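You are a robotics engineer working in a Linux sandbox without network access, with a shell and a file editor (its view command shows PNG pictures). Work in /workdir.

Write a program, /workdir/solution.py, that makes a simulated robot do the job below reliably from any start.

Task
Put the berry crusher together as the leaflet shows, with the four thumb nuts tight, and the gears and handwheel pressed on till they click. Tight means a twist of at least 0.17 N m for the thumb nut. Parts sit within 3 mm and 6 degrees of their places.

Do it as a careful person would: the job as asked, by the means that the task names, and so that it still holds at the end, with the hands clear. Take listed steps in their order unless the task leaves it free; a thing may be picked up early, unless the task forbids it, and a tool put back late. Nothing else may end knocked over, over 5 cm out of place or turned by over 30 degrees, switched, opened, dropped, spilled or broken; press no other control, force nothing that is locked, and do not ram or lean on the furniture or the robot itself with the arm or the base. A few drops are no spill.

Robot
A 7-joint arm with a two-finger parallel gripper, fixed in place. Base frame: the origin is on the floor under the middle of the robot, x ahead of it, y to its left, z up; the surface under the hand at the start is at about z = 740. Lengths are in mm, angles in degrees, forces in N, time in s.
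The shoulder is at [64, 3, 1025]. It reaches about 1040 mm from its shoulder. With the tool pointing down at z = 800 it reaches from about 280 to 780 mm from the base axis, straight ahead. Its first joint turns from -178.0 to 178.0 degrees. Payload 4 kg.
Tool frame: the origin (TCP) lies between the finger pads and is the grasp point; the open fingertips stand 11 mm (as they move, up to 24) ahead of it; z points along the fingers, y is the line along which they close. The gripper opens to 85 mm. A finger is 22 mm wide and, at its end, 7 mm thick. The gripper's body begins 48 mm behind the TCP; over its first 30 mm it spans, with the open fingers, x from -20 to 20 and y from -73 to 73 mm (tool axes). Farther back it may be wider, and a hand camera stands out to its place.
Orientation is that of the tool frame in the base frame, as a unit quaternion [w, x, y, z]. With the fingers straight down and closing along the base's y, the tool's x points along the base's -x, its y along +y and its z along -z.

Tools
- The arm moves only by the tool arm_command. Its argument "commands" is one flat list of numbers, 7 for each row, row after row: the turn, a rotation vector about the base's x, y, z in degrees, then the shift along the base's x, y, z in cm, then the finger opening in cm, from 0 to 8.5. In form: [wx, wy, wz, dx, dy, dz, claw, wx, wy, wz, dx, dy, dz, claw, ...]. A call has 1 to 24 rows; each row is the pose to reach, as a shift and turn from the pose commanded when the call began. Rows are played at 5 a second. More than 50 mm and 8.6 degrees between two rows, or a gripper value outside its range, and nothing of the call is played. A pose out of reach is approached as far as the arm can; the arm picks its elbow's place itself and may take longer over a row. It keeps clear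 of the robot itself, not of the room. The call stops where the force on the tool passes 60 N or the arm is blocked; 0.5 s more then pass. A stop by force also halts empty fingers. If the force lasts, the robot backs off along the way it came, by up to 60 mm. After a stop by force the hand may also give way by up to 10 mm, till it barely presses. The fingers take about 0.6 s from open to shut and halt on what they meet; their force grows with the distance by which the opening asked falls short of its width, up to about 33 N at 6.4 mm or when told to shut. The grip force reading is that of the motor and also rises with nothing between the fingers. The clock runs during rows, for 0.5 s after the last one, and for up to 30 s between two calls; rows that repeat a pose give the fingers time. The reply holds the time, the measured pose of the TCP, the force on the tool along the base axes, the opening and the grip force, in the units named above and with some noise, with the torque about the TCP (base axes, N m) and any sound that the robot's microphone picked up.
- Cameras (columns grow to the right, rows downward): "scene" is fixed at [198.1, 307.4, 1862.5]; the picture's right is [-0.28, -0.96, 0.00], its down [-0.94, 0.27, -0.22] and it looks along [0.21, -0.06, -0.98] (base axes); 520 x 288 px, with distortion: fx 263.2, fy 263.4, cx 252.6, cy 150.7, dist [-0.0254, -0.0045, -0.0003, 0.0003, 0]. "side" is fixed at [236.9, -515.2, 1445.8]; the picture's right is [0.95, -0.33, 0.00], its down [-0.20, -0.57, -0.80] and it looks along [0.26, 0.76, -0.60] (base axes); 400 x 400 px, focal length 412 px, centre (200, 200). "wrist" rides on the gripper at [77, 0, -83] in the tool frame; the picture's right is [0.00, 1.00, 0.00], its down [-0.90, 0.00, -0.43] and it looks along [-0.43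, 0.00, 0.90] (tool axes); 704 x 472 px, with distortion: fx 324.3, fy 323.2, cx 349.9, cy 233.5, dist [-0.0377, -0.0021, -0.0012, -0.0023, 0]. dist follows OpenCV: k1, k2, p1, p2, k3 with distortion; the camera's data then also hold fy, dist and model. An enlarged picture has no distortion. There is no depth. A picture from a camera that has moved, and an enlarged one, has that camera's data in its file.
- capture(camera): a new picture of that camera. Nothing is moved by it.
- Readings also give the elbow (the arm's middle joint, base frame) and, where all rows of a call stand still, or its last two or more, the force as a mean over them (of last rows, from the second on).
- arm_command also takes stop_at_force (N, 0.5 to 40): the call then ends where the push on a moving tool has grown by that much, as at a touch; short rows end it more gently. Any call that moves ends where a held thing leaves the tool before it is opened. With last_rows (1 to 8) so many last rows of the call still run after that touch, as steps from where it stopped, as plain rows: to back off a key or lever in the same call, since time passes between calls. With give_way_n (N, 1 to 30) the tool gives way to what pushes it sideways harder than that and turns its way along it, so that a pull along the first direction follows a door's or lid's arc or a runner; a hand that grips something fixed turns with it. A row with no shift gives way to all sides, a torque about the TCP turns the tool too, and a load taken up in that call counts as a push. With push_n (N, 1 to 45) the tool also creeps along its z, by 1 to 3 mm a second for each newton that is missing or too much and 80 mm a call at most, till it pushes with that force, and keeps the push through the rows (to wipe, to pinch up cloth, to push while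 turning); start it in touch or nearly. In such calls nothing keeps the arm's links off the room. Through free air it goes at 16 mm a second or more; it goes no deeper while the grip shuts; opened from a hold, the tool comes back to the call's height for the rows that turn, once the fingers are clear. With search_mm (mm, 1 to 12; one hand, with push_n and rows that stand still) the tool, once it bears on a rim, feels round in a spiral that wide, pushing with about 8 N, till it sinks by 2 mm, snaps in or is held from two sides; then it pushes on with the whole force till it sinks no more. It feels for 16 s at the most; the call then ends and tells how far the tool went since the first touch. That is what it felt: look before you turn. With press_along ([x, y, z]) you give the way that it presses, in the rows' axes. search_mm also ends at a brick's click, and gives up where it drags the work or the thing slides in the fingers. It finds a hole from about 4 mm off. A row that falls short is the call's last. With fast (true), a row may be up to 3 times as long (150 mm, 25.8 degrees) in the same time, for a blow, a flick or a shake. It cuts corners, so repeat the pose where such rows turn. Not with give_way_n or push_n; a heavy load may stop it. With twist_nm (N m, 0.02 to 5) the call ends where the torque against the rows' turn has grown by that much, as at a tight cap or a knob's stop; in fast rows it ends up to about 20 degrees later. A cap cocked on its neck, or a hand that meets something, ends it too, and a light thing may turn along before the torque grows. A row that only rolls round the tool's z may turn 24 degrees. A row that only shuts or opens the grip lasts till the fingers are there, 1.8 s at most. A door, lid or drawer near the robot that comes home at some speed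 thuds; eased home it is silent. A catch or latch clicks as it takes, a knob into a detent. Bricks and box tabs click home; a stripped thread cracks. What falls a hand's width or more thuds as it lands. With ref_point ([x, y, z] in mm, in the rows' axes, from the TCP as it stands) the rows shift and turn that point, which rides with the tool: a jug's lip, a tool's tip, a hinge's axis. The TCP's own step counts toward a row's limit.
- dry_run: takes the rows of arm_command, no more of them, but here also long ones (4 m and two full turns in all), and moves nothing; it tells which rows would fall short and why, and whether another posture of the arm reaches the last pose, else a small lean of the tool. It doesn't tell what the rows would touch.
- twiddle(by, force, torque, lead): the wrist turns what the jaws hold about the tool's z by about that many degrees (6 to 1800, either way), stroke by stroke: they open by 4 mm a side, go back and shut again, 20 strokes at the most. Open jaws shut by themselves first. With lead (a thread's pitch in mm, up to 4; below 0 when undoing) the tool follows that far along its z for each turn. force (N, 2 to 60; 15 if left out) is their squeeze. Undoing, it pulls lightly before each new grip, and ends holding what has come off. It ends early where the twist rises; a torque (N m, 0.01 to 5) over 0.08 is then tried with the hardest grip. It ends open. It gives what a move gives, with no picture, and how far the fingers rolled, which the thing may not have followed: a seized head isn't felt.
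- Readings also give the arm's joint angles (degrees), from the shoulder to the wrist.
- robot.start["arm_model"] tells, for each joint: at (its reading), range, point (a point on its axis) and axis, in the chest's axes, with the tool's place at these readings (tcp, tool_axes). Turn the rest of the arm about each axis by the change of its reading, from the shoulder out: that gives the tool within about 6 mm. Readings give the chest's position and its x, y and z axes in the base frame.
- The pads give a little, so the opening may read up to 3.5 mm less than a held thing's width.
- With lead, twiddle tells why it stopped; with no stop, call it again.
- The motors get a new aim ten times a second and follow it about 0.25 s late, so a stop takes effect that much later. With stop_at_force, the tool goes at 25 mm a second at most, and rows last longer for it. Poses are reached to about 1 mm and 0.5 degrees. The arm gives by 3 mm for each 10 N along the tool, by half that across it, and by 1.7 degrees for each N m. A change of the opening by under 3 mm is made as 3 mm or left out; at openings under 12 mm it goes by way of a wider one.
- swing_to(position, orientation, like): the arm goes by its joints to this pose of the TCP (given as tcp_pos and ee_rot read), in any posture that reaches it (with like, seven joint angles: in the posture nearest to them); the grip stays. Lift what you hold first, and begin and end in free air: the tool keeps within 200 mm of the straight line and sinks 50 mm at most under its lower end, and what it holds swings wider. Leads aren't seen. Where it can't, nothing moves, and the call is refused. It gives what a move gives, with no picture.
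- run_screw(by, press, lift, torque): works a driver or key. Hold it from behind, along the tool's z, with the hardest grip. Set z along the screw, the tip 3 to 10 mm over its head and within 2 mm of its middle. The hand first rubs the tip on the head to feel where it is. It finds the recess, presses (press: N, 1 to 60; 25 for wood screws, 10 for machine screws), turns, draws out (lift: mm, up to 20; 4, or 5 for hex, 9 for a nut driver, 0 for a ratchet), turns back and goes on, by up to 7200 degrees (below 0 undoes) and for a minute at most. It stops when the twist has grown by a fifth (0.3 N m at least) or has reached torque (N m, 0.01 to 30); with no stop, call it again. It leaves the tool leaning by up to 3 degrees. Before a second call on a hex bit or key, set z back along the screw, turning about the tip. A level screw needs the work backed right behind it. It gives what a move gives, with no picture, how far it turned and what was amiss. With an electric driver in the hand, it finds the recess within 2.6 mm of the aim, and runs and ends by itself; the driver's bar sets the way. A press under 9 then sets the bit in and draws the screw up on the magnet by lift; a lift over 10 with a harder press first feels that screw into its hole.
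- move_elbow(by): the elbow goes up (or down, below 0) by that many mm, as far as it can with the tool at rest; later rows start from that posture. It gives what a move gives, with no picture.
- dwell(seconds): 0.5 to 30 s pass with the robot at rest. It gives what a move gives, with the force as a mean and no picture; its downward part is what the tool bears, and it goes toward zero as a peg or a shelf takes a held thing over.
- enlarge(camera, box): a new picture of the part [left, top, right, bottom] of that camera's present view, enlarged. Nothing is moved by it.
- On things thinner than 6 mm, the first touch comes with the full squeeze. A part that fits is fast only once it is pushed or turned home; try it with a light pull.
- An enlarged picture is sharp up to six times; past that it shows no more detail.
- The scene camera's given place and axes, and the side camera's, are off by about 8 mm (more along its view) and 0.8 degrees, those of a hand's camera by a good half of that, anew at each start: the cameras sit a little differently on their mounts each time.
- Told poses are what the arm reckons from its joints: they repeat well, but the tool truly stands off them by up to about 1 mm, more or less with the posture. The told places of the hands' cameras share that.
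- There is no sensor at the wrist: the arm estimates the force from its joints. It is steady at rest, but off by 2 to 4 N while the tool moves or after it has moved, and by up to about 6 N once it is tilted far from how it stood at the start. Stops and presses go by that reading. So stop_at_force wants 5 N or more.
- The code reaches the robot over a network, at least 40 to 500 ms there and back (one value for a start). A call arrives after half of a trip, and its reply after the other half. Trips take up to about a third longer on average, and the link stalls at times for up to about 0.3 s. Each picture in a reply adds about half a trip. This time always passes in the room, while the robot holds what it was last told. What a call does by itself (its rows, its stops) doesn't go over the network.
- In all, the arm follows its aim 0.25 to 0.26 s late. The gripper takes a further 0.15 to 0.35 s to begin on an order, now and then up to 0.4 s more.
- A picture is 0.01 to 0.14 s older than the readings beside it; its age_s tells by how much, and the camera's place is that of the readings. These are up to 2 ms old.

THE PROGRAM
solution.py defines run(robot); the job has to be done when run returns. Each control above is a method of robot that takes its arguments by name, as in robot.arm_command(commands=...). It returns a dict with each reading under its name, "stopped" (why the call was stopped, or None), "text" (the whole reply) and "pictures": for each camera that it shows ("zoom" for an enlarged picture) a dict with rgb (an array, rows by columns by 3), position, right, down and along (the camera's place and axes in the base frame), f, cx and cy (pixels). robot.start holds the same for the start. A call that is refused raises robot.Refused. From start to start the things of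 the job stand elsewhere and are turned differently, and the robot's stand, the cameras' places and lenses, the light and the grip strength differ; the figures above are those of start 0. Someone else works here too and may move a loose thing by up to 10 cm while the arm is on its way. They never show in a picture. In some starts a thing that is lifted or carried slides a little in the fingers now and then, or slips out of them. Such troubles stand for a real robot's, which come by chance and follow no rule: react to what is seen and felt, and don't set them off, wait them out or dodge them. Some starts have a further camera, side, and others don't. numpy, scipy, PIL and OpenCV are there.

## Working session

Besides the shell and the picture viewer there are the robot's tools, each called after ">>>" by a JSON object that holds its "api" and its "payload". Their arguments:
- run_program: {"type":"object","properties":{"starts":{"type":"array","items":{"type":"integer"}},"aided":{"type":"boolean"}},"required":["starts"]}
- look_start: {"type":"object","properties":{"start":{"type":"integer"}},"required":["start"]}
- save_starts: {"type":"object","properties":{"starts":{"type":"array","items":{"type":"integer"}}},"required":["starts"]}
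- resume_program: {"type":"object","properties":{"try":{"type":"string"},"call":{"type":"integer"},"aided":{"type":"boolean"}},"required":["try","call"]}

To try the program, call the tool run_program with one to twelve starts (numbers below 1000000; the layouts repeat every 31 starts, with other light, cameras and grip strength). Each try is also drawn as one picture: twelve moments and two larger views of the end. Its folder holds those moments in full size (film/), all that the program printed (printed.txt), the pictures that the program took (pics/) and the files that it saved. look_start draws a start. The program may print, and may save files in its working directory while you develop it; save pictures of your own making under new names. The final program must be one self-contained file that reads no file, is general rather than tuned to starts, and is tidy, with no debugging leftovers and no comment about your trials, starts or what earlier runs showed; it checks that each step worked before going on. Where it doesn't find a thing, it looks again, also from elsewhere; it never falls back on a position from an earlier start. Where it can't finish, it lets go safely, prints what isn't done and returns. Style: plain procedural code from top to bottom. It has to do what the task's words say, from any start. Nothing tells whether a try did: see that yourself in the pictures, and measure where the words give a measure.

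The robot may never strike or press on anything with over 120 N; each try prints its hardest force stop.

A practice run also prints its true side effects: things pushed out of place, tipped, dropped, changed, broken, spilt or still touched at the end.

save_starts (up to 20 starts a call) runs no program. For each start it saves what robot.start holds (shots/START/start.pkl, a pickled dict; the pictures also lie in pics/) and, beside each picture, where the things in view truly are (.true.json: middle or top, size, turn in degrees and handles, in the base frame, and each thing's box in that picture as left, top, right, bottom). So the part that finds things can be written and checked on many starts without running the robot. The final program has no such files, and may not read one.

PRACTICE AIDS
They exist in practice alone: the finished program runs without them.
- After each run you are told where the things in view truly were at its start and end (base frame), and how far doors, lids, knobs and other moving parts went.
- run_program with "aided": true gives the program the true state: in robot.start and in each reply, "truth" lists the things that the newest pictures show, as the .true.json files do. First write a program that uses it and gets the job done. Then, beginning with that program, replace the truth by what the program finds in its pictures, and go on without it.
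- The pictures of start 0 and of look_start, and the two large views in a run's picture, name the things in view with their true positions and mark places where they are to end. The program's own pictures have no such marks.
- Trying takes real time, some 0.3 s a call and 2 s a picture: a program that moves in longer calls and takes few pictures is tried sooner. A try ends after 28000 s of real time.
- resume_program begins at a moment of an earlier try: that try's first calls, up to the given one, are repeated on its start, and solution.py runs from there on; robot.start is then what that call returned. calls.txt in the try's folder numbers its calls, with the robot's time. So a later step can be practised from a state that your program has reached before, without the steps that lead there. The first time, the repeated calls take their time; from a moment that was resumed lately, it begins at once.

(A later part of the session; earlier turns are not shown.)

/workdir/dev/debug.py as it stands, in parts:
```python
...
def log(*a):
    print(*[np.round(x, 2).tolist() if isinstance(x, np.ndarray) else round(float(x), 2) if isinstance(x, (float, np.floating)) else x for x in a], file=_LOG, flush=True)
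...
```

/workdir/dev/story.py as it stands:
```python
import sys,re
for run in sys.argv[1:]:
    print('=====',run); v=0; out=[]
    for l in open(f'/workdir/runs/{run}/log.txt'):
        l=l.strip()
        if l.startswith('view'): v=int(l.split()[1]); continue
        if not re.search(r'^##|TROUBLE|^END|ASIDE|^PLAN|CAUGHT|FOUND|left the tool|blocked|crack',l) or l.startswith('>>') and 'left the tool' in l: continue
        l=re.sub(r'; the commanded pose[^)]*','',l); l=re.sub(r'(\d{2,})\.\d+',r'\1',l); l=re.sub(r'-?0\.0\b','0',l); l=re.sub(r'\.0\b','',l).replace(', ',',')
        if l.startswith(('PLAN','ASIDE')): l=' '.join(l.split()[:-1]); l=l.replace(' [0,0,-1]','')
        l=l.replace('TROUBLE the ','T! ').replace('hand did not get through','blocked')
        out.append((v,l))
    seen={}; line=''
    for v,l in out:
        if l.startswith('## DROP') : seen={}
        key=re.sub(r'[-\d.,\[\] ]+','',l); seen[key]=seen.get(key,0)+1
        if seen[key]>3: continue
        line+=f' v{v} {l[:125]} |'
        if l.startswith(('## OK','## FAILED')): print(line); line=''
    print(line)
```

```bash
cd /workdir && python3 dev/story.py 022_start8 022_start37 022_start42 022_start43 | cut -c1-6000
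```

```text
===== 022_start8
 v19 PLAN pan 0 23 0 | v28 PLAN bearing 0 36 0 | v37 PLAN bearing 0 36 0 | v46 PLAN bearing 0 36 0 | v54 CAUGHT [0.35,0.55,25] 0.58 up 0.6 | v68 PLAN blue roller 0 55 0 | v77 PLAN red roller -8 55 0.99 | v86 PLAN guard 0 25 0 | v95 PLAN guard 0 25 0 | v105 PLAN bar 0 35 0 | v114 PLAN bar -8 29 1.32 | v123 PLAN nut 0 41 0 | v132 PLAN nut 0 41 0 | v141 PLAN nut 0 41 0 | v159 PLAN blue gear -22 40 0.88 | v168 PLAN red gear -22 40 0.88 | v177 PLAN wheel -22 39 0.88 | v186 PLAN hopper 0 23 0 | v186 T! blocked (stopped in row 8: the force on the tool passed its limit at 65 N (the readings are from after the stop)) 27 [124, | v186 PLAN hopper 0 23 0 | v186 >> 575 arm_command stopped in row 6: the arm was blocked (hand on something outside) | v186 T! blocked (stopped in row 6: the arm was blocked (hand on something outside)) 24 [121,8.39,144] | v186 PLAN hopper 0 23 0 | v195 END None rss 313 |
===== 022_start37
 v19 PLAN pan 8 23 0.32 | v28 PLAN bearing 0 36 0 | v37 PLAN bearing 0 36 0 | v46 PLAN bearing -32 36 1.28 | v64 PLAN blue roller 0 55 0 | v73 PLAN red roller 0 55 0 | v82 T! red roller is not on its seat 44 [5.09,-69,123] | v85 FOUND red roller [20,-21,89] [0.01,0,1] 0.64 | v85 PLAN guard 0 25 0 | v94 PLAN guard 0 25 0 | v103 PLAN bar 0 35 0 | v112 PLAN bar 0 35 1 | v121 PLAN nut 0 41 0 | v130 PLAN nut 0 41 0 | v139 PLAN nut 0 41 0 | v148 T! nut is not on its seat 30 [68,57,194] | v151 FOUND nut [68,57,128] [-0.01,0,1] 0.9 | v161 PLAN blue gear 0 40 0 | v171 PLAN red gear 0 40 0 | v180 PLAN wheel 0 39 0 | v189 PLAN hopper -35 23 1.4 | v193 T! blocked (out of reach) 3.2 [-359,157,126] |
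===== 022_start42
 v19 PLAN pan 0 23 0 | v28 PLAN bearing 0 36 0 | v30 T! bearing is not where it was 36 [-216,-82,58] | v33 FOUND bearing [-154,-54,13] [0,0,1] 0.87 | v33 PLAN bearing 0 36 0 | v42 PLAN bearing 0 36 0 | v69 PLAN blue roller 0 55 0 | v78 PLAN red roller 0 55 0 | v87 PLAN guard 0 25 0 | v96 PLAN guard 0 25 0 | v105 PLAN bar 0 35 0 | v114 PLAN bar 0 35 0 | v123 PLAN nut 0 41 0 | v131 T! nut does not get tight 0 [-66,58,162] | v134 FOUND nut [-68,57,128] [0,0.01,1] 0.91 | v134 PLAN nut 0 41 0 | v138 T! blocked (out of reach) 24 [-67,57,145] |
===== 022_start43
 v19 PLAN pan 0 23 0 | v21 T! pan is not where it was 23 [-203,-98,76] | v24 FOUND pan [-221,52,21] [0,0,1] 0.8 | v24 PLAN pan 0 23 0 | v33 PLAN bearing 0 36 0 | v42 PLAN bearing 0 36 0 | v46 T! blocked (stopped in row 7: the held thing left the tool) 0 [6.57,-141,73] | v49 FOUND bearing [83,-193,10] [-1,0,0] 0.84 | v49 ASIDE bearing 35 52 1 | v55 PLAN bearing 0 36 0 | v74 ASIDE bearing -16 52 0.64 | v84 T! blocked (stopped in row 4: the held thing left the tool) 0 [-159,-21,110] | v87 FOUND bearing [-192,-25,13] [0,0,1] 0.92 | v96 PLAN blue roller 0 55 0 | v105 PLAN red roller 0 55 0 | v114 PLAN guard 0 25 0 | v123 PLAN guard 0 25 0 | v132 PLAN bar 0 35 0 | v141 PLAN bar 8 35 0.32 | v150 PLAN nut 0 41 0 | v159 PLAN nut 0 41 0 | v168 PLAN nut 0 41 0 | v186 PLAN blue gear -22 40 0.88 | v190 T! blocked (stopped in row 11: the held thing left the tool) 0 [184,19,111] | v193 FOUND blue gear [165,16,10] [0,0,1] 0.85 | v193 PLAN blue gear -22 40 0.88 | v202 PLAN red gear -22 40 0.88 | v211 PLAN wheel 22 39 0.88 | v218 FOUND wheel [307,8.75,26] [0,0,1] 0.84 | v218 PLAN wheel -22 39 0.88 | v238 FOUND wheel [136,136,44] [0.2,-0.44,0.87] 0.69 | v238 ASIDE wheel 0 39 0 | v242 T! wheel is not in the fingers 0 [134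,135,52] | v280 FOUND wheel [143,137,44] [0.16,-0.46,0.87] 0.68 | v280 ASIDE wheel 0 39 0 | v284 T! wheel is not in the fingers 0 [140,138,51] | v287 ASIDE wheel 0 39 0 | v291 T! wheel is not in the fingers 0 [148,137,50] | v294 PLAN wheel 38 39 1.52 | v382 T! fingers met something on their way to the wheel 39 [180,138,53] | v395 T! wheel is not where it was 39 [191,155,53] | v402 END wheel rss 313 |
```

```bash
cd /workdir && grep -n "twiddle" runs/022_start42/log.txt | cut -c1-330 | head -30; grep -h "twiddle" runs/022_start0/log.txt | cut -c1-330 | head -20
```

```text
401:   >> 382 twiddle fingers rolled: 900.0 / strokes: 6
402:   >> 383 twiddle fingers rolled: 900.0 / strokes: 6
403:   >> 384 twiddle fingers rolled: 322.0 / strokes: 3 / stopped: the grip shut on nothing
404:   >> 385 twiddle fingers rolled: 0.0 / strokes: 0 / stopped: the jaws are shut, and hold nothing
405:   >> 386 twiddle fingers rolled: 0.0 / strokes: 0 / stopped: the jaws are shut, and hold nothing
406:   >> 387 twiddle fingers rolled: 0.0 / strokes: 0 / stopped: the jaws are shut, and hold nothing
407:   >> 388 twiddle fingers rolled: 0.0 / strokes: 0 / stopped: the jaws are shut, and hold nothing
408:   >> 389 twiddle fingers rolled: 0.0 / strokes: 0 / stopped: the jaws are shut, and hold nothing
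409:   >> 390 twiddle fingers rolled: 0.0 / strokes: 0 / stopped: the jaws are shut, and hold nothing
410:   >> 391 twiddle fingers rolled: 0.0 / strokes: 0 / stopped: the jaws are shut, and hold nothing
   >> 442 twiddle fingers rolled: 900.0 / strokes: 6
   >> 443 twiddle fingers rolled: 900.0 / strokes: 6
   >> 444 twiddle fingers rolled: 372.0 / strokes: 5 / stopped: the twist at the wrist rose to the torque asked for
   >> 445 twiddle fingers rolled: 1.0 / strokes: 2 / stopped: the twist at the wrist rose to the torque asked for
   >> 476 twiddle fingers rolled: 930.0 / strokes: 6
   >> 477 twiddle fingers rolled: 720.0 / strokes: 5
   >> 478 twiddle fingers rolled: 552.0 / strokes: 6 / stopped: the twist at the wrist rose to the torque asked for
   >> 479 twiddle fingers rolled: 1.0 / strokes: 2 / stopped: the twist at the wrist rose to the torque asked for
   >> 508 twiddle fingers rolled: 920.0 / strokes: 6
   >> 509 twiddle fingers rolled: 890.0 / strokes: 6
   >> 510 twiddle fingers rolled: 372.0 / strokes: 5 / stopped: the twist at the wrist rose to the torque asked for
   >> 511 twiddle fingers rolled: 1.0 / strokes: 2 / stopped: the twist at the wrist rose to the torque asked for
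   >> 538 twiddle fingers rolled: 940.0 / strokes: 6
   >> 539 twiddle fingers rolled: 900.0 / strokes: 6
   >> 540 twiddle fingers rolled: 322.0 / strokes: 4 / stopped: the twist at the wrist rose to the torque asked for
   >> 541 twiddle fingers rolled: 2.0 / strokes: 2 / stopped: the twist at the wrist rose to the torque asked for
```

```bash
cd /workdir && ls runs/022_start42 | grep -v '^[vs][0-9]' ; sed -n 378,386p runs/022_start42/calls.txt | cut -c1-400; sed -n 385,425p runs/022_start42/log.txt | cut -c1-220
```

```text
calls.txt
ck_s0.pkl
ck_s1.pkl
ck_s10.pkl
ck_s11.pkl
ck_s2.pkl
ck_s3.pkl
ck_s4.pkl
ck_s5.pkl
ck_s6.pkl
ck_s7.pkl
ck_s8.pkl
ck_s9.pkl
film
film.png
log.txt
pics
printed.txt
solution.py
378 766.0 s arm_command
379 766.5 s capture
380 769.5 s arm_command
381 770.0 s capture
382 833.9 s twiddle
383 906.5 s twiddle
384 949.8 s twiddle
385 952.2 s twiddle
386 954.7 s twiddle
   view 127 call 369
  grip [0.1, 0.7, -0.1] [0.0, -0.2, 0.0] 0.94
   view 128 call 372
  grip [-0.2, 0.5, 0.1] [-0.0, 0.1, 0.0] 0.88
  frame [0.47, 0.25, -0.16] 0.08 0.7
   view 129 call 374
  grip [0.1, 0.3, 0.3] [-0.1, 0.0, 0.0] 0.92
  frame [0.5, 0.47, -0.34] 0.06 0.67
   view 130 call 379
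  grip [-0.2, 0.4, 0.0] [-0.1, 0.1, 0.0] 0.92
  frame [0.59, 0.37, -0.19] 0.05 0.67
  lined [-0.22, -0.04, 18.28] [-0.14, 0.01, 0.49]
   >> 380 arm_command stopped in row 7: the force on the tool changed by as much as was asked; the commanded pose now lies on the row's line, as far along as the tool got
   view 131 call 381
  grip [-0.0, 0.4, 0.1] [-0.0, 0.0, -0.0] 0.93
  LOWERED [0.03, -0.55, 5.6] 0.15 up -0.19
   >> 382 twiddle fingers rolled: 900.0 / strokes: 6
   >> 383 twiddle fingers rolled: 900.0 / strokes: 6
   >> 384 twiddle fingers rolled: 322.0 / strokes: 3 / stopped: the grip shut on nothing
   >> 385 twiddle fingers rolled: 0.0 / strokes: 0 / stopped: the jaws are shut, and hold nothing
   >> 386 twiddle fingers rolled: 0.0 / strokes: 0 / stopped: the jaws are shut, and hold nothing
   >> 387 twiddle fingers rolled: 0.0 / strokes: 0 / stopped: the jaws are shut, and hold nothing
   >> 388 twiddle fingers rolled: 0.0 / strokes: 0 / stopped: the jaws are shut, and hold nothing
   >> 389 twiddle fingers rolled: 0.0 / strokes: 0 / stopped: the jaws are shut, and hold nothing
   >> 390 twiddle fingers rolled: 0.0 / strokes: 0 / stopped: the jaws are shut, and hold nothing
   >> 391 twiddle fingers rolled: 0.0 / strokes: 0 / stopped: the jaws are shut, and hold nothing
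TROUBLE the nut does not get tight 0.0 [-66.97, 58.19, 162.28]
   view 132 call 396
   view 133 call 398
   view 134 call 400
   locate nut [-67.0, 59.0, 131.0] [(122, 0.91, [0.0, 0.0, 1.0]), (122, 0.91, [0.0, 0.0, 1.0]), (122, 0.91, [0.0, 0.0, 1.0]), (122, 0.91, [0.0, 0.0, 1.0])]
FOUND nut [-68.48, 57.89, 128.13] [0.0, 0.01, 1.0] 0.91
PLAN nut 0 41.1 0.0 [-0.0, -0.0, -1.0] [[0.0, -0.0, -1.0], [-68.0, 58.0, 146.14]]
   view 135 call 403
  refit [0.37, -0.36, -0.07] 0.0 z -0.07 met 0.86
   view 136 call 405
  refit [0.11, -0.13, -0.04] 0.0 z -0.11 met 0.83
   view 137 call 407
  refit [0.05, -0.09, 0.1] 0.0 z -0.01 met 0.95
  closed 24.0 off [0.41, 0.08, 0.02]
   view 138 call 409
```

```bash
cd /workdir && grep -n "SEAT" runs/022_*/log.txt | awk '{ $1=""; print }' | python3 -c "
import sys,re,collections,numpy as np
d=collections.defaultdict(list)
for l in sys.stdin:
    m=re.search(r'SEAT (.*?) \[(.*?)\] \[(.*?)\] (\S+)',l)
    d[m[1]].append([float(x) for x in (m[2]+','+m[3]+','+m[4]).split(',')])
np.set_printoptions(precision=2,suppress=True,linewidth=170)
for k,v in d.items():
    v=np.array(v); print(k,len(v),'mean',v.mean(0),'\n    absmax',abs(v).max(0),'minmet',v[:,6].min())
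"
```

```text
pan 10 mean [ 0.18 -0.    0.02  0.13 -0.08  0.09  0.84] 
    absmax [0.91 0.71 0.54 0.41 0.47 0.53 0.92] minmet 0.76
bearing 40 mean [ 0.08 -0.14 -0.28 -0.03 -0.05  0.07  0.87] 
    absmax [0.57 1.63 1.89 1.01 0.85 1.04 0.94] minmet 0.77
blue roller 10 mean [ 0.01 -0.04 -1.34  0.01  0.61  0.17  0.52] 
    absmax [0.74 0.99 1.99 0.23 0.98 0.47 0.61] minmet 0.43
red roller 10 mean [ 0.2   0.32 -0.49 -0.    0.14 -0.1   0.58] 
    absmax [2.34 1.1  1.7  0.42 1.11 0.41 0.71] minmet 0.37
guard 20 mean [ 0.26 -0.08  0.22  0.03 -0.04  0.    1.  ] 
    absmax [1.54 1.4  3.35 0.56 0.76 0.42 1.  ] minmet 0.98
bar 20 mean [ 0.04 -0.12 -0.05  0.04 -0.02  0.11  0.87] 
    absmax [0.96 0.99 0.81 1.05 0.64 0.91 0.92] minmet 0.82
nut 36 mean [-0.19  0.15 -1.91 -0.26  0.24  0.01  0.89] 
    absmax [1.81 1.81 2.9  1.93 1.98 0.16 0.94] minmet 0.76
blue gear 9 mean [-0.22 -0.07 -0.77 -0.21 -0.14 -0.37  0.94] 
    absmax [0.96 1.14 1.86 0.91 0.78 4.35 0.99] minmet 0.76
red gear 9 mean [-0.07 -0.25 -0.18 -0.2  -0.28  0.58  0.86] 
    absmax [1.05 1.77 1.84 1.22 0.9  1.84 0.99] minmet 0.58
wheel 8 mean [ 0.24 -0.16  0.32 -0.25  0.36  0.11  0.75] 
    absmax [1.11 0.89 0.67 0.65 0.58 2.03 0.8 ] minmet 0.72
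hopper 7 mean [ 0.11  0.15 -0.17 -0.02 -0.12 -0.09  0.82] 
    absmax [1.43 1.07 0.78 0.59 0.68 0.48 0.92] minmet 0.72
```

```bash
cd /workdir && tail -32 runs/022_start37/log.txt | cut -c1-300; grep -h resync runs/022_*/log.txt | cut -c1-120; tail -20 runs/022_start37/printed.txt | cut -c1-200
```

```text
  grip [0.1, 0.2, -0.6] [-0.1, -0.2, -0.1] 0.76
   view 185 call 554
  grip [0.3, -0.1, -0.2] [-0.1, -0.2, -0.2] 0.84
  frame [-1.06, 0.32, 0.05] 0.08 0.71
   view 186 call 556
  grip [0.1, -0.1, -0.3] [-0.1, -0.1, -0.2] 0.91
  frame [-1.29, 0.09, 0.08] 0.09 0.7
   view 187 call 561
  grip [0.2, -0.2, -0.2] [-0.0, -0.1, -0.2] 0.92
  frame [-1.19, 0.15, 0.24] 0.09 0.7
  lined [23.78, 0.13, 0.26] [0.08, -0.15, 0.15]
   view 188 call 563
  grip [0.0, -0.2, -0.3] [-0.1, -0.1, -0.2] 0.9
  LOWERED [1.27, -0.34, -0.15] 0.14 up -1.16
   >> 564 arm_command heard: snap
  pressed [18.29, -5.02, 4.3] True
   view 189 call 568
  frame [-1.27, 0.25, 0.18] 0.11 0.68
  SEAT wheel [0.15, -0.13, -0.02] [0.16, -0.23, -1.11] 0.72
== checkpoint s18 call 568 t 1661.4 j [-47.0, 85.0, -34.0, 72.0, -38.0, 85.0, 35.0]
PLAN hopper -35 23 1.4 [-0.0, -0.0, -1.0] [[0.0, 0.57, -0.82], [71.7, -8.93, 207.76]]
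   view 190 call 572
  refit [-0.06, -1.18, 0.34] 0.16 z 0.34 met 0.66
   view 191 call 574
  refit [0.7, 0.38, -0.7] -0.06 z -0.36 met 0.78
   view 192 call 576
  refit [-0.06, 0.04, 0.17] 0.02 z -0.19 met 0.91
  closed 2.8 off [0.55, -0.96, -0.26]
   view 193 call 578
  grip [0.1, 0.3, 0.1] [-0.2, 0.1, -0.4] 1.0
   resync [0.55, -0.71, 5.34] [-1.1, 0.3, -3.5]
TROUBLE the hand did not get through (out of reach) 3.2 [-359.93, 157.13, 126.24]
   resync [0.84, 0.14, 4.36] [-2.3, -0.4, 1.9]
   resync [-0.78, -0.39, -3.25] [-3.4, -1.3, -3.8]
   resync [0.55, -0.71, 5.34] [-1.1, 0.3, -3.5]
   resync [-0.73, 0.12, -4.6] [-0.3, -0.1, -0.5]
   resync [0.11, -1.47, -3.1] [-1.8, -0.6, -0.9]
   resync [-0.98, -0.22, -2.98] [-1.6, 1.2, -0.9]
  File "solution.py", line 1934, in run
    fit_part(steps[0])
    ~~~~~~~~^^^^^^^^^^
  File "solution.py", line 1991, in fit_part
    def fit_part(step): _fit_part(step); checkpoint(f's{sum(t.seated for t in S.things)-1}')
                        ~~~~~~~~~^^^^^^
  File "solution.py", line 1909, in fit_part
    persist(lambda: try_step(step), step)
    ~~~~~~~^^^^^^^^^^^^^^^^^^^^^^^^^^^^^^
  File "solution.py", line 1897, in persist
    recover(step)
    ~~~~~~~^^^^^^
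  File "solution.py", line 1881, in recover
    put_away()
    ~~~~~~~~^^
  File "solution.py", line 1668, in put_away
    places += [(thing.home, 12)] * (thing.home[2, 3] < S.bench + thing.kind.rest + 3)
              ~~~~~~~~~~~~~~~~~~~^~~~~~~~~~~~~~~~~~~~~~~~~~~~~~~~~~~~~~~~~~~~~~~~~~~~
TypeError: can't multiply sequence by non-int of type 'numpy.bool'
```

```bash
cd /workdir && for r in 0 32 40 33 34 36 8; do echo == $r; awk '/PLAN hopper/{p=1} p' runs/022_start$r/log.txt | grep -E "PLAN|lined|CAUGHT|LOWERED|SEAT" | cut -c1-150; done
```

```text
== 0
PLAN hopper 0 23 0.0 [-0.0, -0.0, -1.0] [[0.0, -0.0, -1.0], [-71.7, 0.0, 205.74]]
  lined [0.01, -0.08, 28.66] [0.0, -0.09, -0.09]
  CAUGHT [-0.18, -0.28, 3.84] 0.44 up -0.02
  lined [-0.41, 0.46, 28.9] [0.05, 0.14, -0.0]
  CAUGHT [0.19, -0.15, 3.58] 0.57 up 0.03
  lined [-0.0, -0.48, 28.82] [-0.18, 0.08, -0.03]
  LOWERED [-0.47, -1.87, 0.01] 0.7 up 0.03
  SEAT hopper [-1.35, 1.07, -0.44] [0.22, -0.47, -0.29] 0.84
== 32
PLAN hopper 0 23 0.0 [-0.0, -0.0, -1.0] [[-0.0, -0.0, -1.0], [-0.0, -64.7, 205.74]]
  lined [0.79, -0.51, 27.27] [-0.31, -0.14, -0.33]
  CAUGHT [1.83, 1.2, 5.61] 1.53 up 0.04
  lined [0.83, 0.25, 29.33] [0.18, -0.4, 0.03]
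  CAUGHT [3.36, 1.78, 4.87] 3.36 up 0.17
  lined [0.28, -0.6, 28.08] [-0.46, -0.29, 0.14]
  LOWERED [0.69, 0.36, 1.54] 0.78 up -0.07
  SEAT hopper [1.43, 0.33, 0.32] [0.13, -0.68, 0.2] 0.79
== 40
PLAN hopper 0 23 0.0 [-0.0, -0.0, -1.0] [[0.0, -0.0, -1.0], [-71.7, 0.0, 205.74]]
  lined [0.23, -1.11, 29.04] [-0.32, -0.21, -0.24]
  CAUGHT [0.72, -1.21, 3.38] 0.92 up 0.15
  lined [1.19, -0.92, 29.25] [-0.37, -0.29, -0.28]
  lined [0.24, -1.23, 29.02] [-0.36, -0.26, -0.24]
  lined [0.72, -0.69, 29.68] [-0.36, -0.23, -0.29]
  CAUGHT [0.28, -1.54, 3.4] 0.67 up 0.01
  lined [0.14, -0.67, 29.05] [-0.12, -0.19, -0.28]
  CAUGHT [-0.18, -0.23, 3.71] 0.35 up 0.01
  lined [0.8, -0.5, 28.82] [-0.13, -0.27, -0.27]
  CAUGHT [0.05, -0.51, 3.02] 0.44 up 0.1
  lined [0.09, 0.42, 28.7] [-0.12, 0.11, 0.16]
  CAUGHT [-0.39, 0.96, 5.02] 0.14 up 0.17
  lined [-0.4, 0.03, 28.76] [-0.1, 0.2, 0.19]
  CAUGHT [-0.35, 0.33, 3.3] 0.25 up 0.13
  lined [0.94, 0.38, 29.16] [-0.03, -0.29, 0.17]
  LOWERED [0.51, -1.93, 0.43] 0.47 up 0.12
  SEAT hopper [0.6, 0.52, -0.78] [0.23, 0.66, -0.48] 0.89
== 33
PLAN hopper 0 23 0.0 [-0.0, -0.0, -1.0] [[-0.0, -0.0, -1.0], [-0.0, -64.7, 205.74]]
  lined [0.4, 0.26, 29.36] [0.14, -0.05, -0.19]
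  LOWERED [0.79, 0.63, 0.03] 0.67 up 0.17
  SEAT hopper [0.03, -0.5, 0.33] [-0.12, -0.02, -0.06] 0.76
== 34
PLAN hopper 0 23 0.0 [-0.0, -0.0, -1.0] [[-0.0, -0.0, -1.0], [0.0, 64.7, 205.74]]
  lined [0.45, -0.02, 28.74] [0.02, -0.07, 0.07]
  LOWERED [0.68, -0.38, 0.63] 0.41 up -0.2
  SEAT hopper [0.78, -0.27, -0.25] [-0.23, -0.59, -0.06] 0.92
== 36
PLAN hopper 0 23 0.0 [-0.0, -0.0, -1.0] [[0.0, 0.0, -1.0], [-0.0, -64.7, 205.74]]
  lined [0.17, 0.28, 28.32] [-0.13, -0.49, 0.18]
  LOWERED [-0.31, 0.42, 0.55] 0.3 up -0.01
  SEAT hopper [-0.92, 0.49, -0.25] [0.19, 0.39, 0.13] 0.72
== 8
PLAN hopper 0 23 0.0 [-0.0, -0.0, -1.0] [[-0.0, -0.0, -1.0], [0.0, 64.7, 205.74]]
PLAN hopper 0 23 0.0 [-0.0, -0.0, -1.0] [[-0.0, -0.0, -1.0], [0.0, 64.7, 205.74]]
PLAN hopper 0 23 0.0 [-0.0, -0.0, -1.0] [[-0.0, -0.0, -1.0], [0.0, 64.7, 205.74]]
  lined [-0.31, -0.23, 29.9] [0.05, 0.2, -0.13]
  LOWERED [-0.19, -0.8, 0.23] 0.19 up -0.17
  SEAT hopper [0.19, -0.6, -0.15] [-0.59, -0.13, -0.06] 0.85
```

```bash
cd /workdir && for r in 0 40 32; do echo == $r; awk '/PLAN hopper/{p=1} p' runs/022_start$r/log.txt | grep -B4 -E "CAUGHT|LOWERED" | grep -v "^--" | cut -c1-130; done | head -70
```

```text
== 0
  lined [0.01, -0.08, 28.66] [0.0, -0.09, -0.09]
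   >> 685 arm_command stopped in row 12: the force on the tool changed by as much as was asked; the commanded pose now lies on the
   view 221 call 686
  grip [-0.2, 0.1, -0.1] [-0.1, -0.0, 0.0] 0.94
  CAUGHT [-0.18, -0.28, 3.84] 0.44 up -0.02
  lined [-0.41, 0.46, 28.9] [0.05, 0.14, -0.0]
   >> 696 arm_command stopped in row 11: the force on the tool changed by as much as was asked; the commanded pose now lies on the
   view 225 call 697
  grip [-0.0, 0.2, -0.1] [-0.1, 0.1, -0.1] 0.98
  CAUGHT [0.19, -0.15, 3.58] 0.57 up 0.03
  frame [-0.61, 0.14, 0.03] -0.02 0.67
  lined [-0.0, -0.48, 28.82] [-0.18, 0.08, -0.03]
   view 229 call 708
  grip [0.4, 0.0, -0.1] [0.2, -0.2, 0.1] 0.86
  LOWERED [-0.47, -1.87, 0.01] 0.7 up 0.03
== 40
  frame [-0.61, 0.01, 0.15] -0.06 0.72
  lined [0.23, -1.11, 29.04] [-0.32, -0.21, -0.24]
   view 218 call 652
  grip [0.0, -0.3, -0.1] [-0.2, -0.1, 0.0] 0.92
  CAUGHT [0.72, -1.21, 3.38] 0.92 up 0.15
  lined [0.72, -0.69, 29.68] [-0.36, -0.23, -0.29]
   >> 672 arm_command stopped in row 12: the force on the tool changed by as much as was asked; the commanded pose now lies on the
   view 224 call 673
  grip [-0.0, 0.1, -0.1] [-0.2, -0.1, 0.0] 0.87
  CAUGHT [0.28, -1.54, 3.4] 0.67 up 0.01
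  lined [0.14, -0.67, 29.05] [-0.12, -0.19, -0.28]
   >> 683 arm_command stopped in row 12: the force on the tool changed by as much as was asked; the commanded pose now lies on the
   view 228 call 684
  grip [0.0, -0.1, -0.1] [-0.2, 0.1, 0.1] 0.97
  CAUGHT [-0.18, -0.23, 3.71] 0.35 up 0.01
  frame [-0.52, 0.07, 0.1] -0.08 0.7
  lined [0.8, -0.5, 28.82] [-0.13, -0.27, -0.27]
   view 232 call 695
  grip [0.1, -0.1, -0.0] [-0.1, 0.0, 0.1] 0.86
  CAUGHT [0.05, -0.51, 3.02] 0.44 up 0.1
  lined [0.09, 0.42, 28.7] [-0.12, 0.11, 0.16]
   view 236 call 706
    moved 0.83 [np.float64(0.9796390198284385), np.float64(0.9291249360802828), np.float64(0.9803136553506308)]
  grip [0.5, -0.4, -2.3] [0.3, 0.4, 0.0] 0.98
  CAUGHT [-0.39, 0.96, 5.02] 0.14 up 0.17
  lined [-0.4, 0.03, 28.76] [-0.1, 0.2, 0.19]
   >> 716 arm_command stopped in row 11: the force on the tool changed by as much as was asked; the commanded pose now lies on the
   view 240 call 717
  grip [0.4, 0.3, 0.1] [0.0, 0.1, -0.0] 0.99
  CAUGHT [-0.35, 0.33, 3.3] 0.25 up 0.13
  frame [-0.43, -0.13, 0.12] -0.06 0.82
  lined [0.94, 0.38, 29.16] [-0.03, -0.29, 0.17]
   view 244 call 736
  grip [0.0, 0.1, -0.0] [0.0, 0.0, 0.1] 0.86
  LOWERED [0.51, -1.93, 0.43] 0.47 up 0.12
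== 32
  lined [0.79, -0.51, 27.27] [-0.31, -0.14, -0.33]
   >> 701 arm_command stopped in row 11: the force on the tool changed by as much as was asked; the commanded pose now lies on the
   view 235 call 702
  grip [-0.3, 0.3, -0.1] [0.2, 1.0, 0.1] 0.91
  CAUGHT [1.83, 1.2, 5.61] 1.53 up 0.04
   >> 712 arm_command stopped in row 11: the force on the tool changed by as much as was asked; the commanded pose now lies on the
   view 239 call 713
    moved 0.5 [np.float64(0.925371479640322), np.float64(0.741395874779809), np.float64(0.8102642443352699)]
  grip [0.0, 0.2, -0.9] [0.1, 3.6, 0.0] 0.93
  CAUGHT [3.36, 1.78, 4.87] 3.36 up 0.17
  frame [-0.26, -0.21, -0.07] 0.1 0.99
  lined [0.28, -0.6, 28.08] [-0.46, -0.29, 0.14]
   view 243 call 724
  grip [-0.0, 0.1, 0.0] [0.1, 0.0, -0.0] 0.91
  LOWERED [0.69, 0.36, 1.54] 0.78 up -0.07
```

```bash
cd /workdir && python3 - <<'E'
import glob,re,collections
d=collections.defaultdict(list)
for f in sorted(glob.glob('runs/02[0-2]_*/log.txt')+glob.glob('runs/019_*/log.txt')):
    n=0;name=None;h=[]
    for l in open(f):
        if l.startswith('PLAN'): name=' '.join(w for w in l.split()[1:3] if w.isalpha()); h=[]
        if 'CAUGHT' in l: h.append(round(float(re.search(r', (\S+)\]',l)[1])))
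        if 'LOWERED' in l: d[name].append(tuple(h)); h=[]
for k,v in d.items(): print(k,len(v),[x for x in v if x])
E
```

```text
pan 20 []
bearing 85 [(27,), (26,)]
blue roller 18 [(30,)]
red roller 18 []
guard 37 [(12,)]
bar 39 [(34,)]
nut 59 [(6,)]
blue gear 12 []
red gear 12 [(1,), (1,)]
wheel 11 []
hopper 10 [(4, 4), (6, 5), (3, 3, 4, 3, 5, 3)]
```

```bash
cd /workdir && grep -H -A1 UNWIND runs/022_*/log.txt | cut -c1-170 | head -40; grep -n -B12 -A8 "passed its limit" runs/022_start8/log.txt | cut -c1-200
```

```text
runs/022_start0/log.txt:   UNWIND [76.7, 23.2, 62.0, 74.9, -22.8, 85.8, -130.7] 380.66
runs/022_start0/log.txt-   view 10 call 27
--
runs/022_start32/log.txt:   UNWIND [76.3, 23.1, 61.7, 75.0, -23.0, 85.7, -130.0] 380.24
runs/022_start32/log.txt-   view 10 call 27
--
runs/022_start33/log.txt:   UNWIND [70.6, 23.0, 61.7, 75.1, -23.0, 85.6, -130.3] 379.75
runs/022_start33/log.txt-   view 10 call 27
--
runs/022_start34/log.txt:   UNWIND [79.9, 25.7, 60.9, 71.2, -24.1, 90.6, -70.0] 379.8
runs/022_start34/log.txt-   view 9 call 24
--
runs/022_start34/log.txt:   UNWIND [-58.2, 22.4, -96.1, 114.1, -12.3, 23.9, -57.1] 380.14
runs/022_start34/log.txt-   view 83 call 232
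--
runs/022_start36/log.txt:   UNWIND [82.1, 23.4, 62.9, 74.7, -23.3, 86.0, -130.3] 379.78
runs/022_start36/log.txt-   view 10 call 27
--
runs/022_start36/log.txt:   UNWIND [72.2, 28.6, 55.8, 64.6, -23.6, 97.6, -68.5] 379.48
runs/022_start36/log.txt-   view 99 call 273
--
runs/022_start36/log.txt:   UNWIND [-24.0, 61.1, -61.4, 50.1, -16.9, 108.6, 114.2] 380.08
runs/022_start36/log.txt-   view 196 call 582
--
runs/022_start37/log.txt:   UNWIND [-26.9, 16.2, -65.7, 87.9, 21.0, 64.4, 132.7] 380.3
runs/022_start37/log.txt-   view 4 call 13
--
runs/022_start37/log.txt:   UNWIND [107.3, 61.5, 129.3, 118.3, 109.3, -56.6, 121.4] 380.24
runs/022_start37/log.txt-   view 83 call 240
--
runs/022_start40/log.txt:   UNWIND [76.1, 23.0, 61.4, 74.8, -22.6, 85.8, -130.7] 380.04
runs/022_start40/log.txt-   view 10 call 27
--
runs/022_start40/log.txt:   UNWIND [-45.6, 61.9, -64.9, 74.3, -28.3, 85.4, 0.6] 380.74
runs/022_start40/log.txt-   view 211 call 633
--
runs/022_start42/log.txt:   UNWIND [78.2, 21.3, 54.9, 74.8, -19.8, 84.7, -132.9] 380.38
runs/022_start42/log.txt-   view 10 call 26
--
runs/022_start43/log.txt:   UNWIND [78.6, 24.5, 57.6, 71.4, -22.3, 89.6, -71.2] 379.7
579-  frame [-0.88, 0.3, 0.34] -0.02 0.74
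580-  lined [23.92, 0.31, 0.29] [0.16, -0.03, -0.29]
581-   view 185 call 565
582-  grip [-0.1, 0.1, 0.1] [-0.2, -0.3, -0.3] 0.93
583-  LOWERED [1.15, 0.48, 0.14] 0.14 up -0.89
584-   >> 566 arm_command heard: snap
585-  pressed [18.3, 2.41, 0.1] True
586-   view 186 call 570
587-  frame [-1.21, 0.52, 0.11] -0.06 0.84
588-  SEAT wheel [0.49, 0.53, 0.58] [-0.24, 0.58, 0.17] 0.8
589-== checkpoint s18 call 570 t 1839.1 j [-16.0, 84.0, -25.0, 38.0, -34.0, 106.0, -8.0]
590-PLAN hopper 0 23 0.0 [-0.0, -0.0, -1.0] [[-0.0, -0.0, -1.0], [0.0, 64.7, 205.74]]
591:   >> 572 arm_command stopped in row 8: the force on the tool passed its limit at 65 N (the readings are from after the stop); the commanded pose is now the measured one
592:TROUBLE the hand did not get through (stopped in row 8: the force on the tool passed its limit at 65 N (the readings are from after the stop); the commanded pose is now the measured one) 27.3 [124
593-   >> 574 arm_command stopped in row 3: the held thing left the tool; the commanded pose is now the measured one
594-PLAN hopper 0 23 0.0 [-0.0, -0.0, -1.0] [[-0.0, -0.0, -1.0], [0.0, 64.7, 205.74]]
595-   >> 575 arm_command stopped in row 6: the arm was blocked (hand on something outside); the commanded pose is now the measured one
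596-TROUBLE the hand did not get through (stopped in row 6: the arm was blocked (hand on something outside); the commanded pose is now the measured one) 24.1 [121.48, 8.39, 144.54]
597-   >> 577 arm_command out of reach, approached as far as the arm can: row 3 (row 3: joint 6 at its end (1 is at the shoulder); short by 5.0 mm and 1.0 degrees)
598-PLAN hopper 0 23 0.0 [-0.0, -0.0, -1.0] [[-0.0, -0.0, -1.0], [0.0, 64.7, 205.74]]
599-   view 187 call 580
600-  refit [-0.66, -1.49, 0.03] 0.04 z 0.03 met 0.86
```

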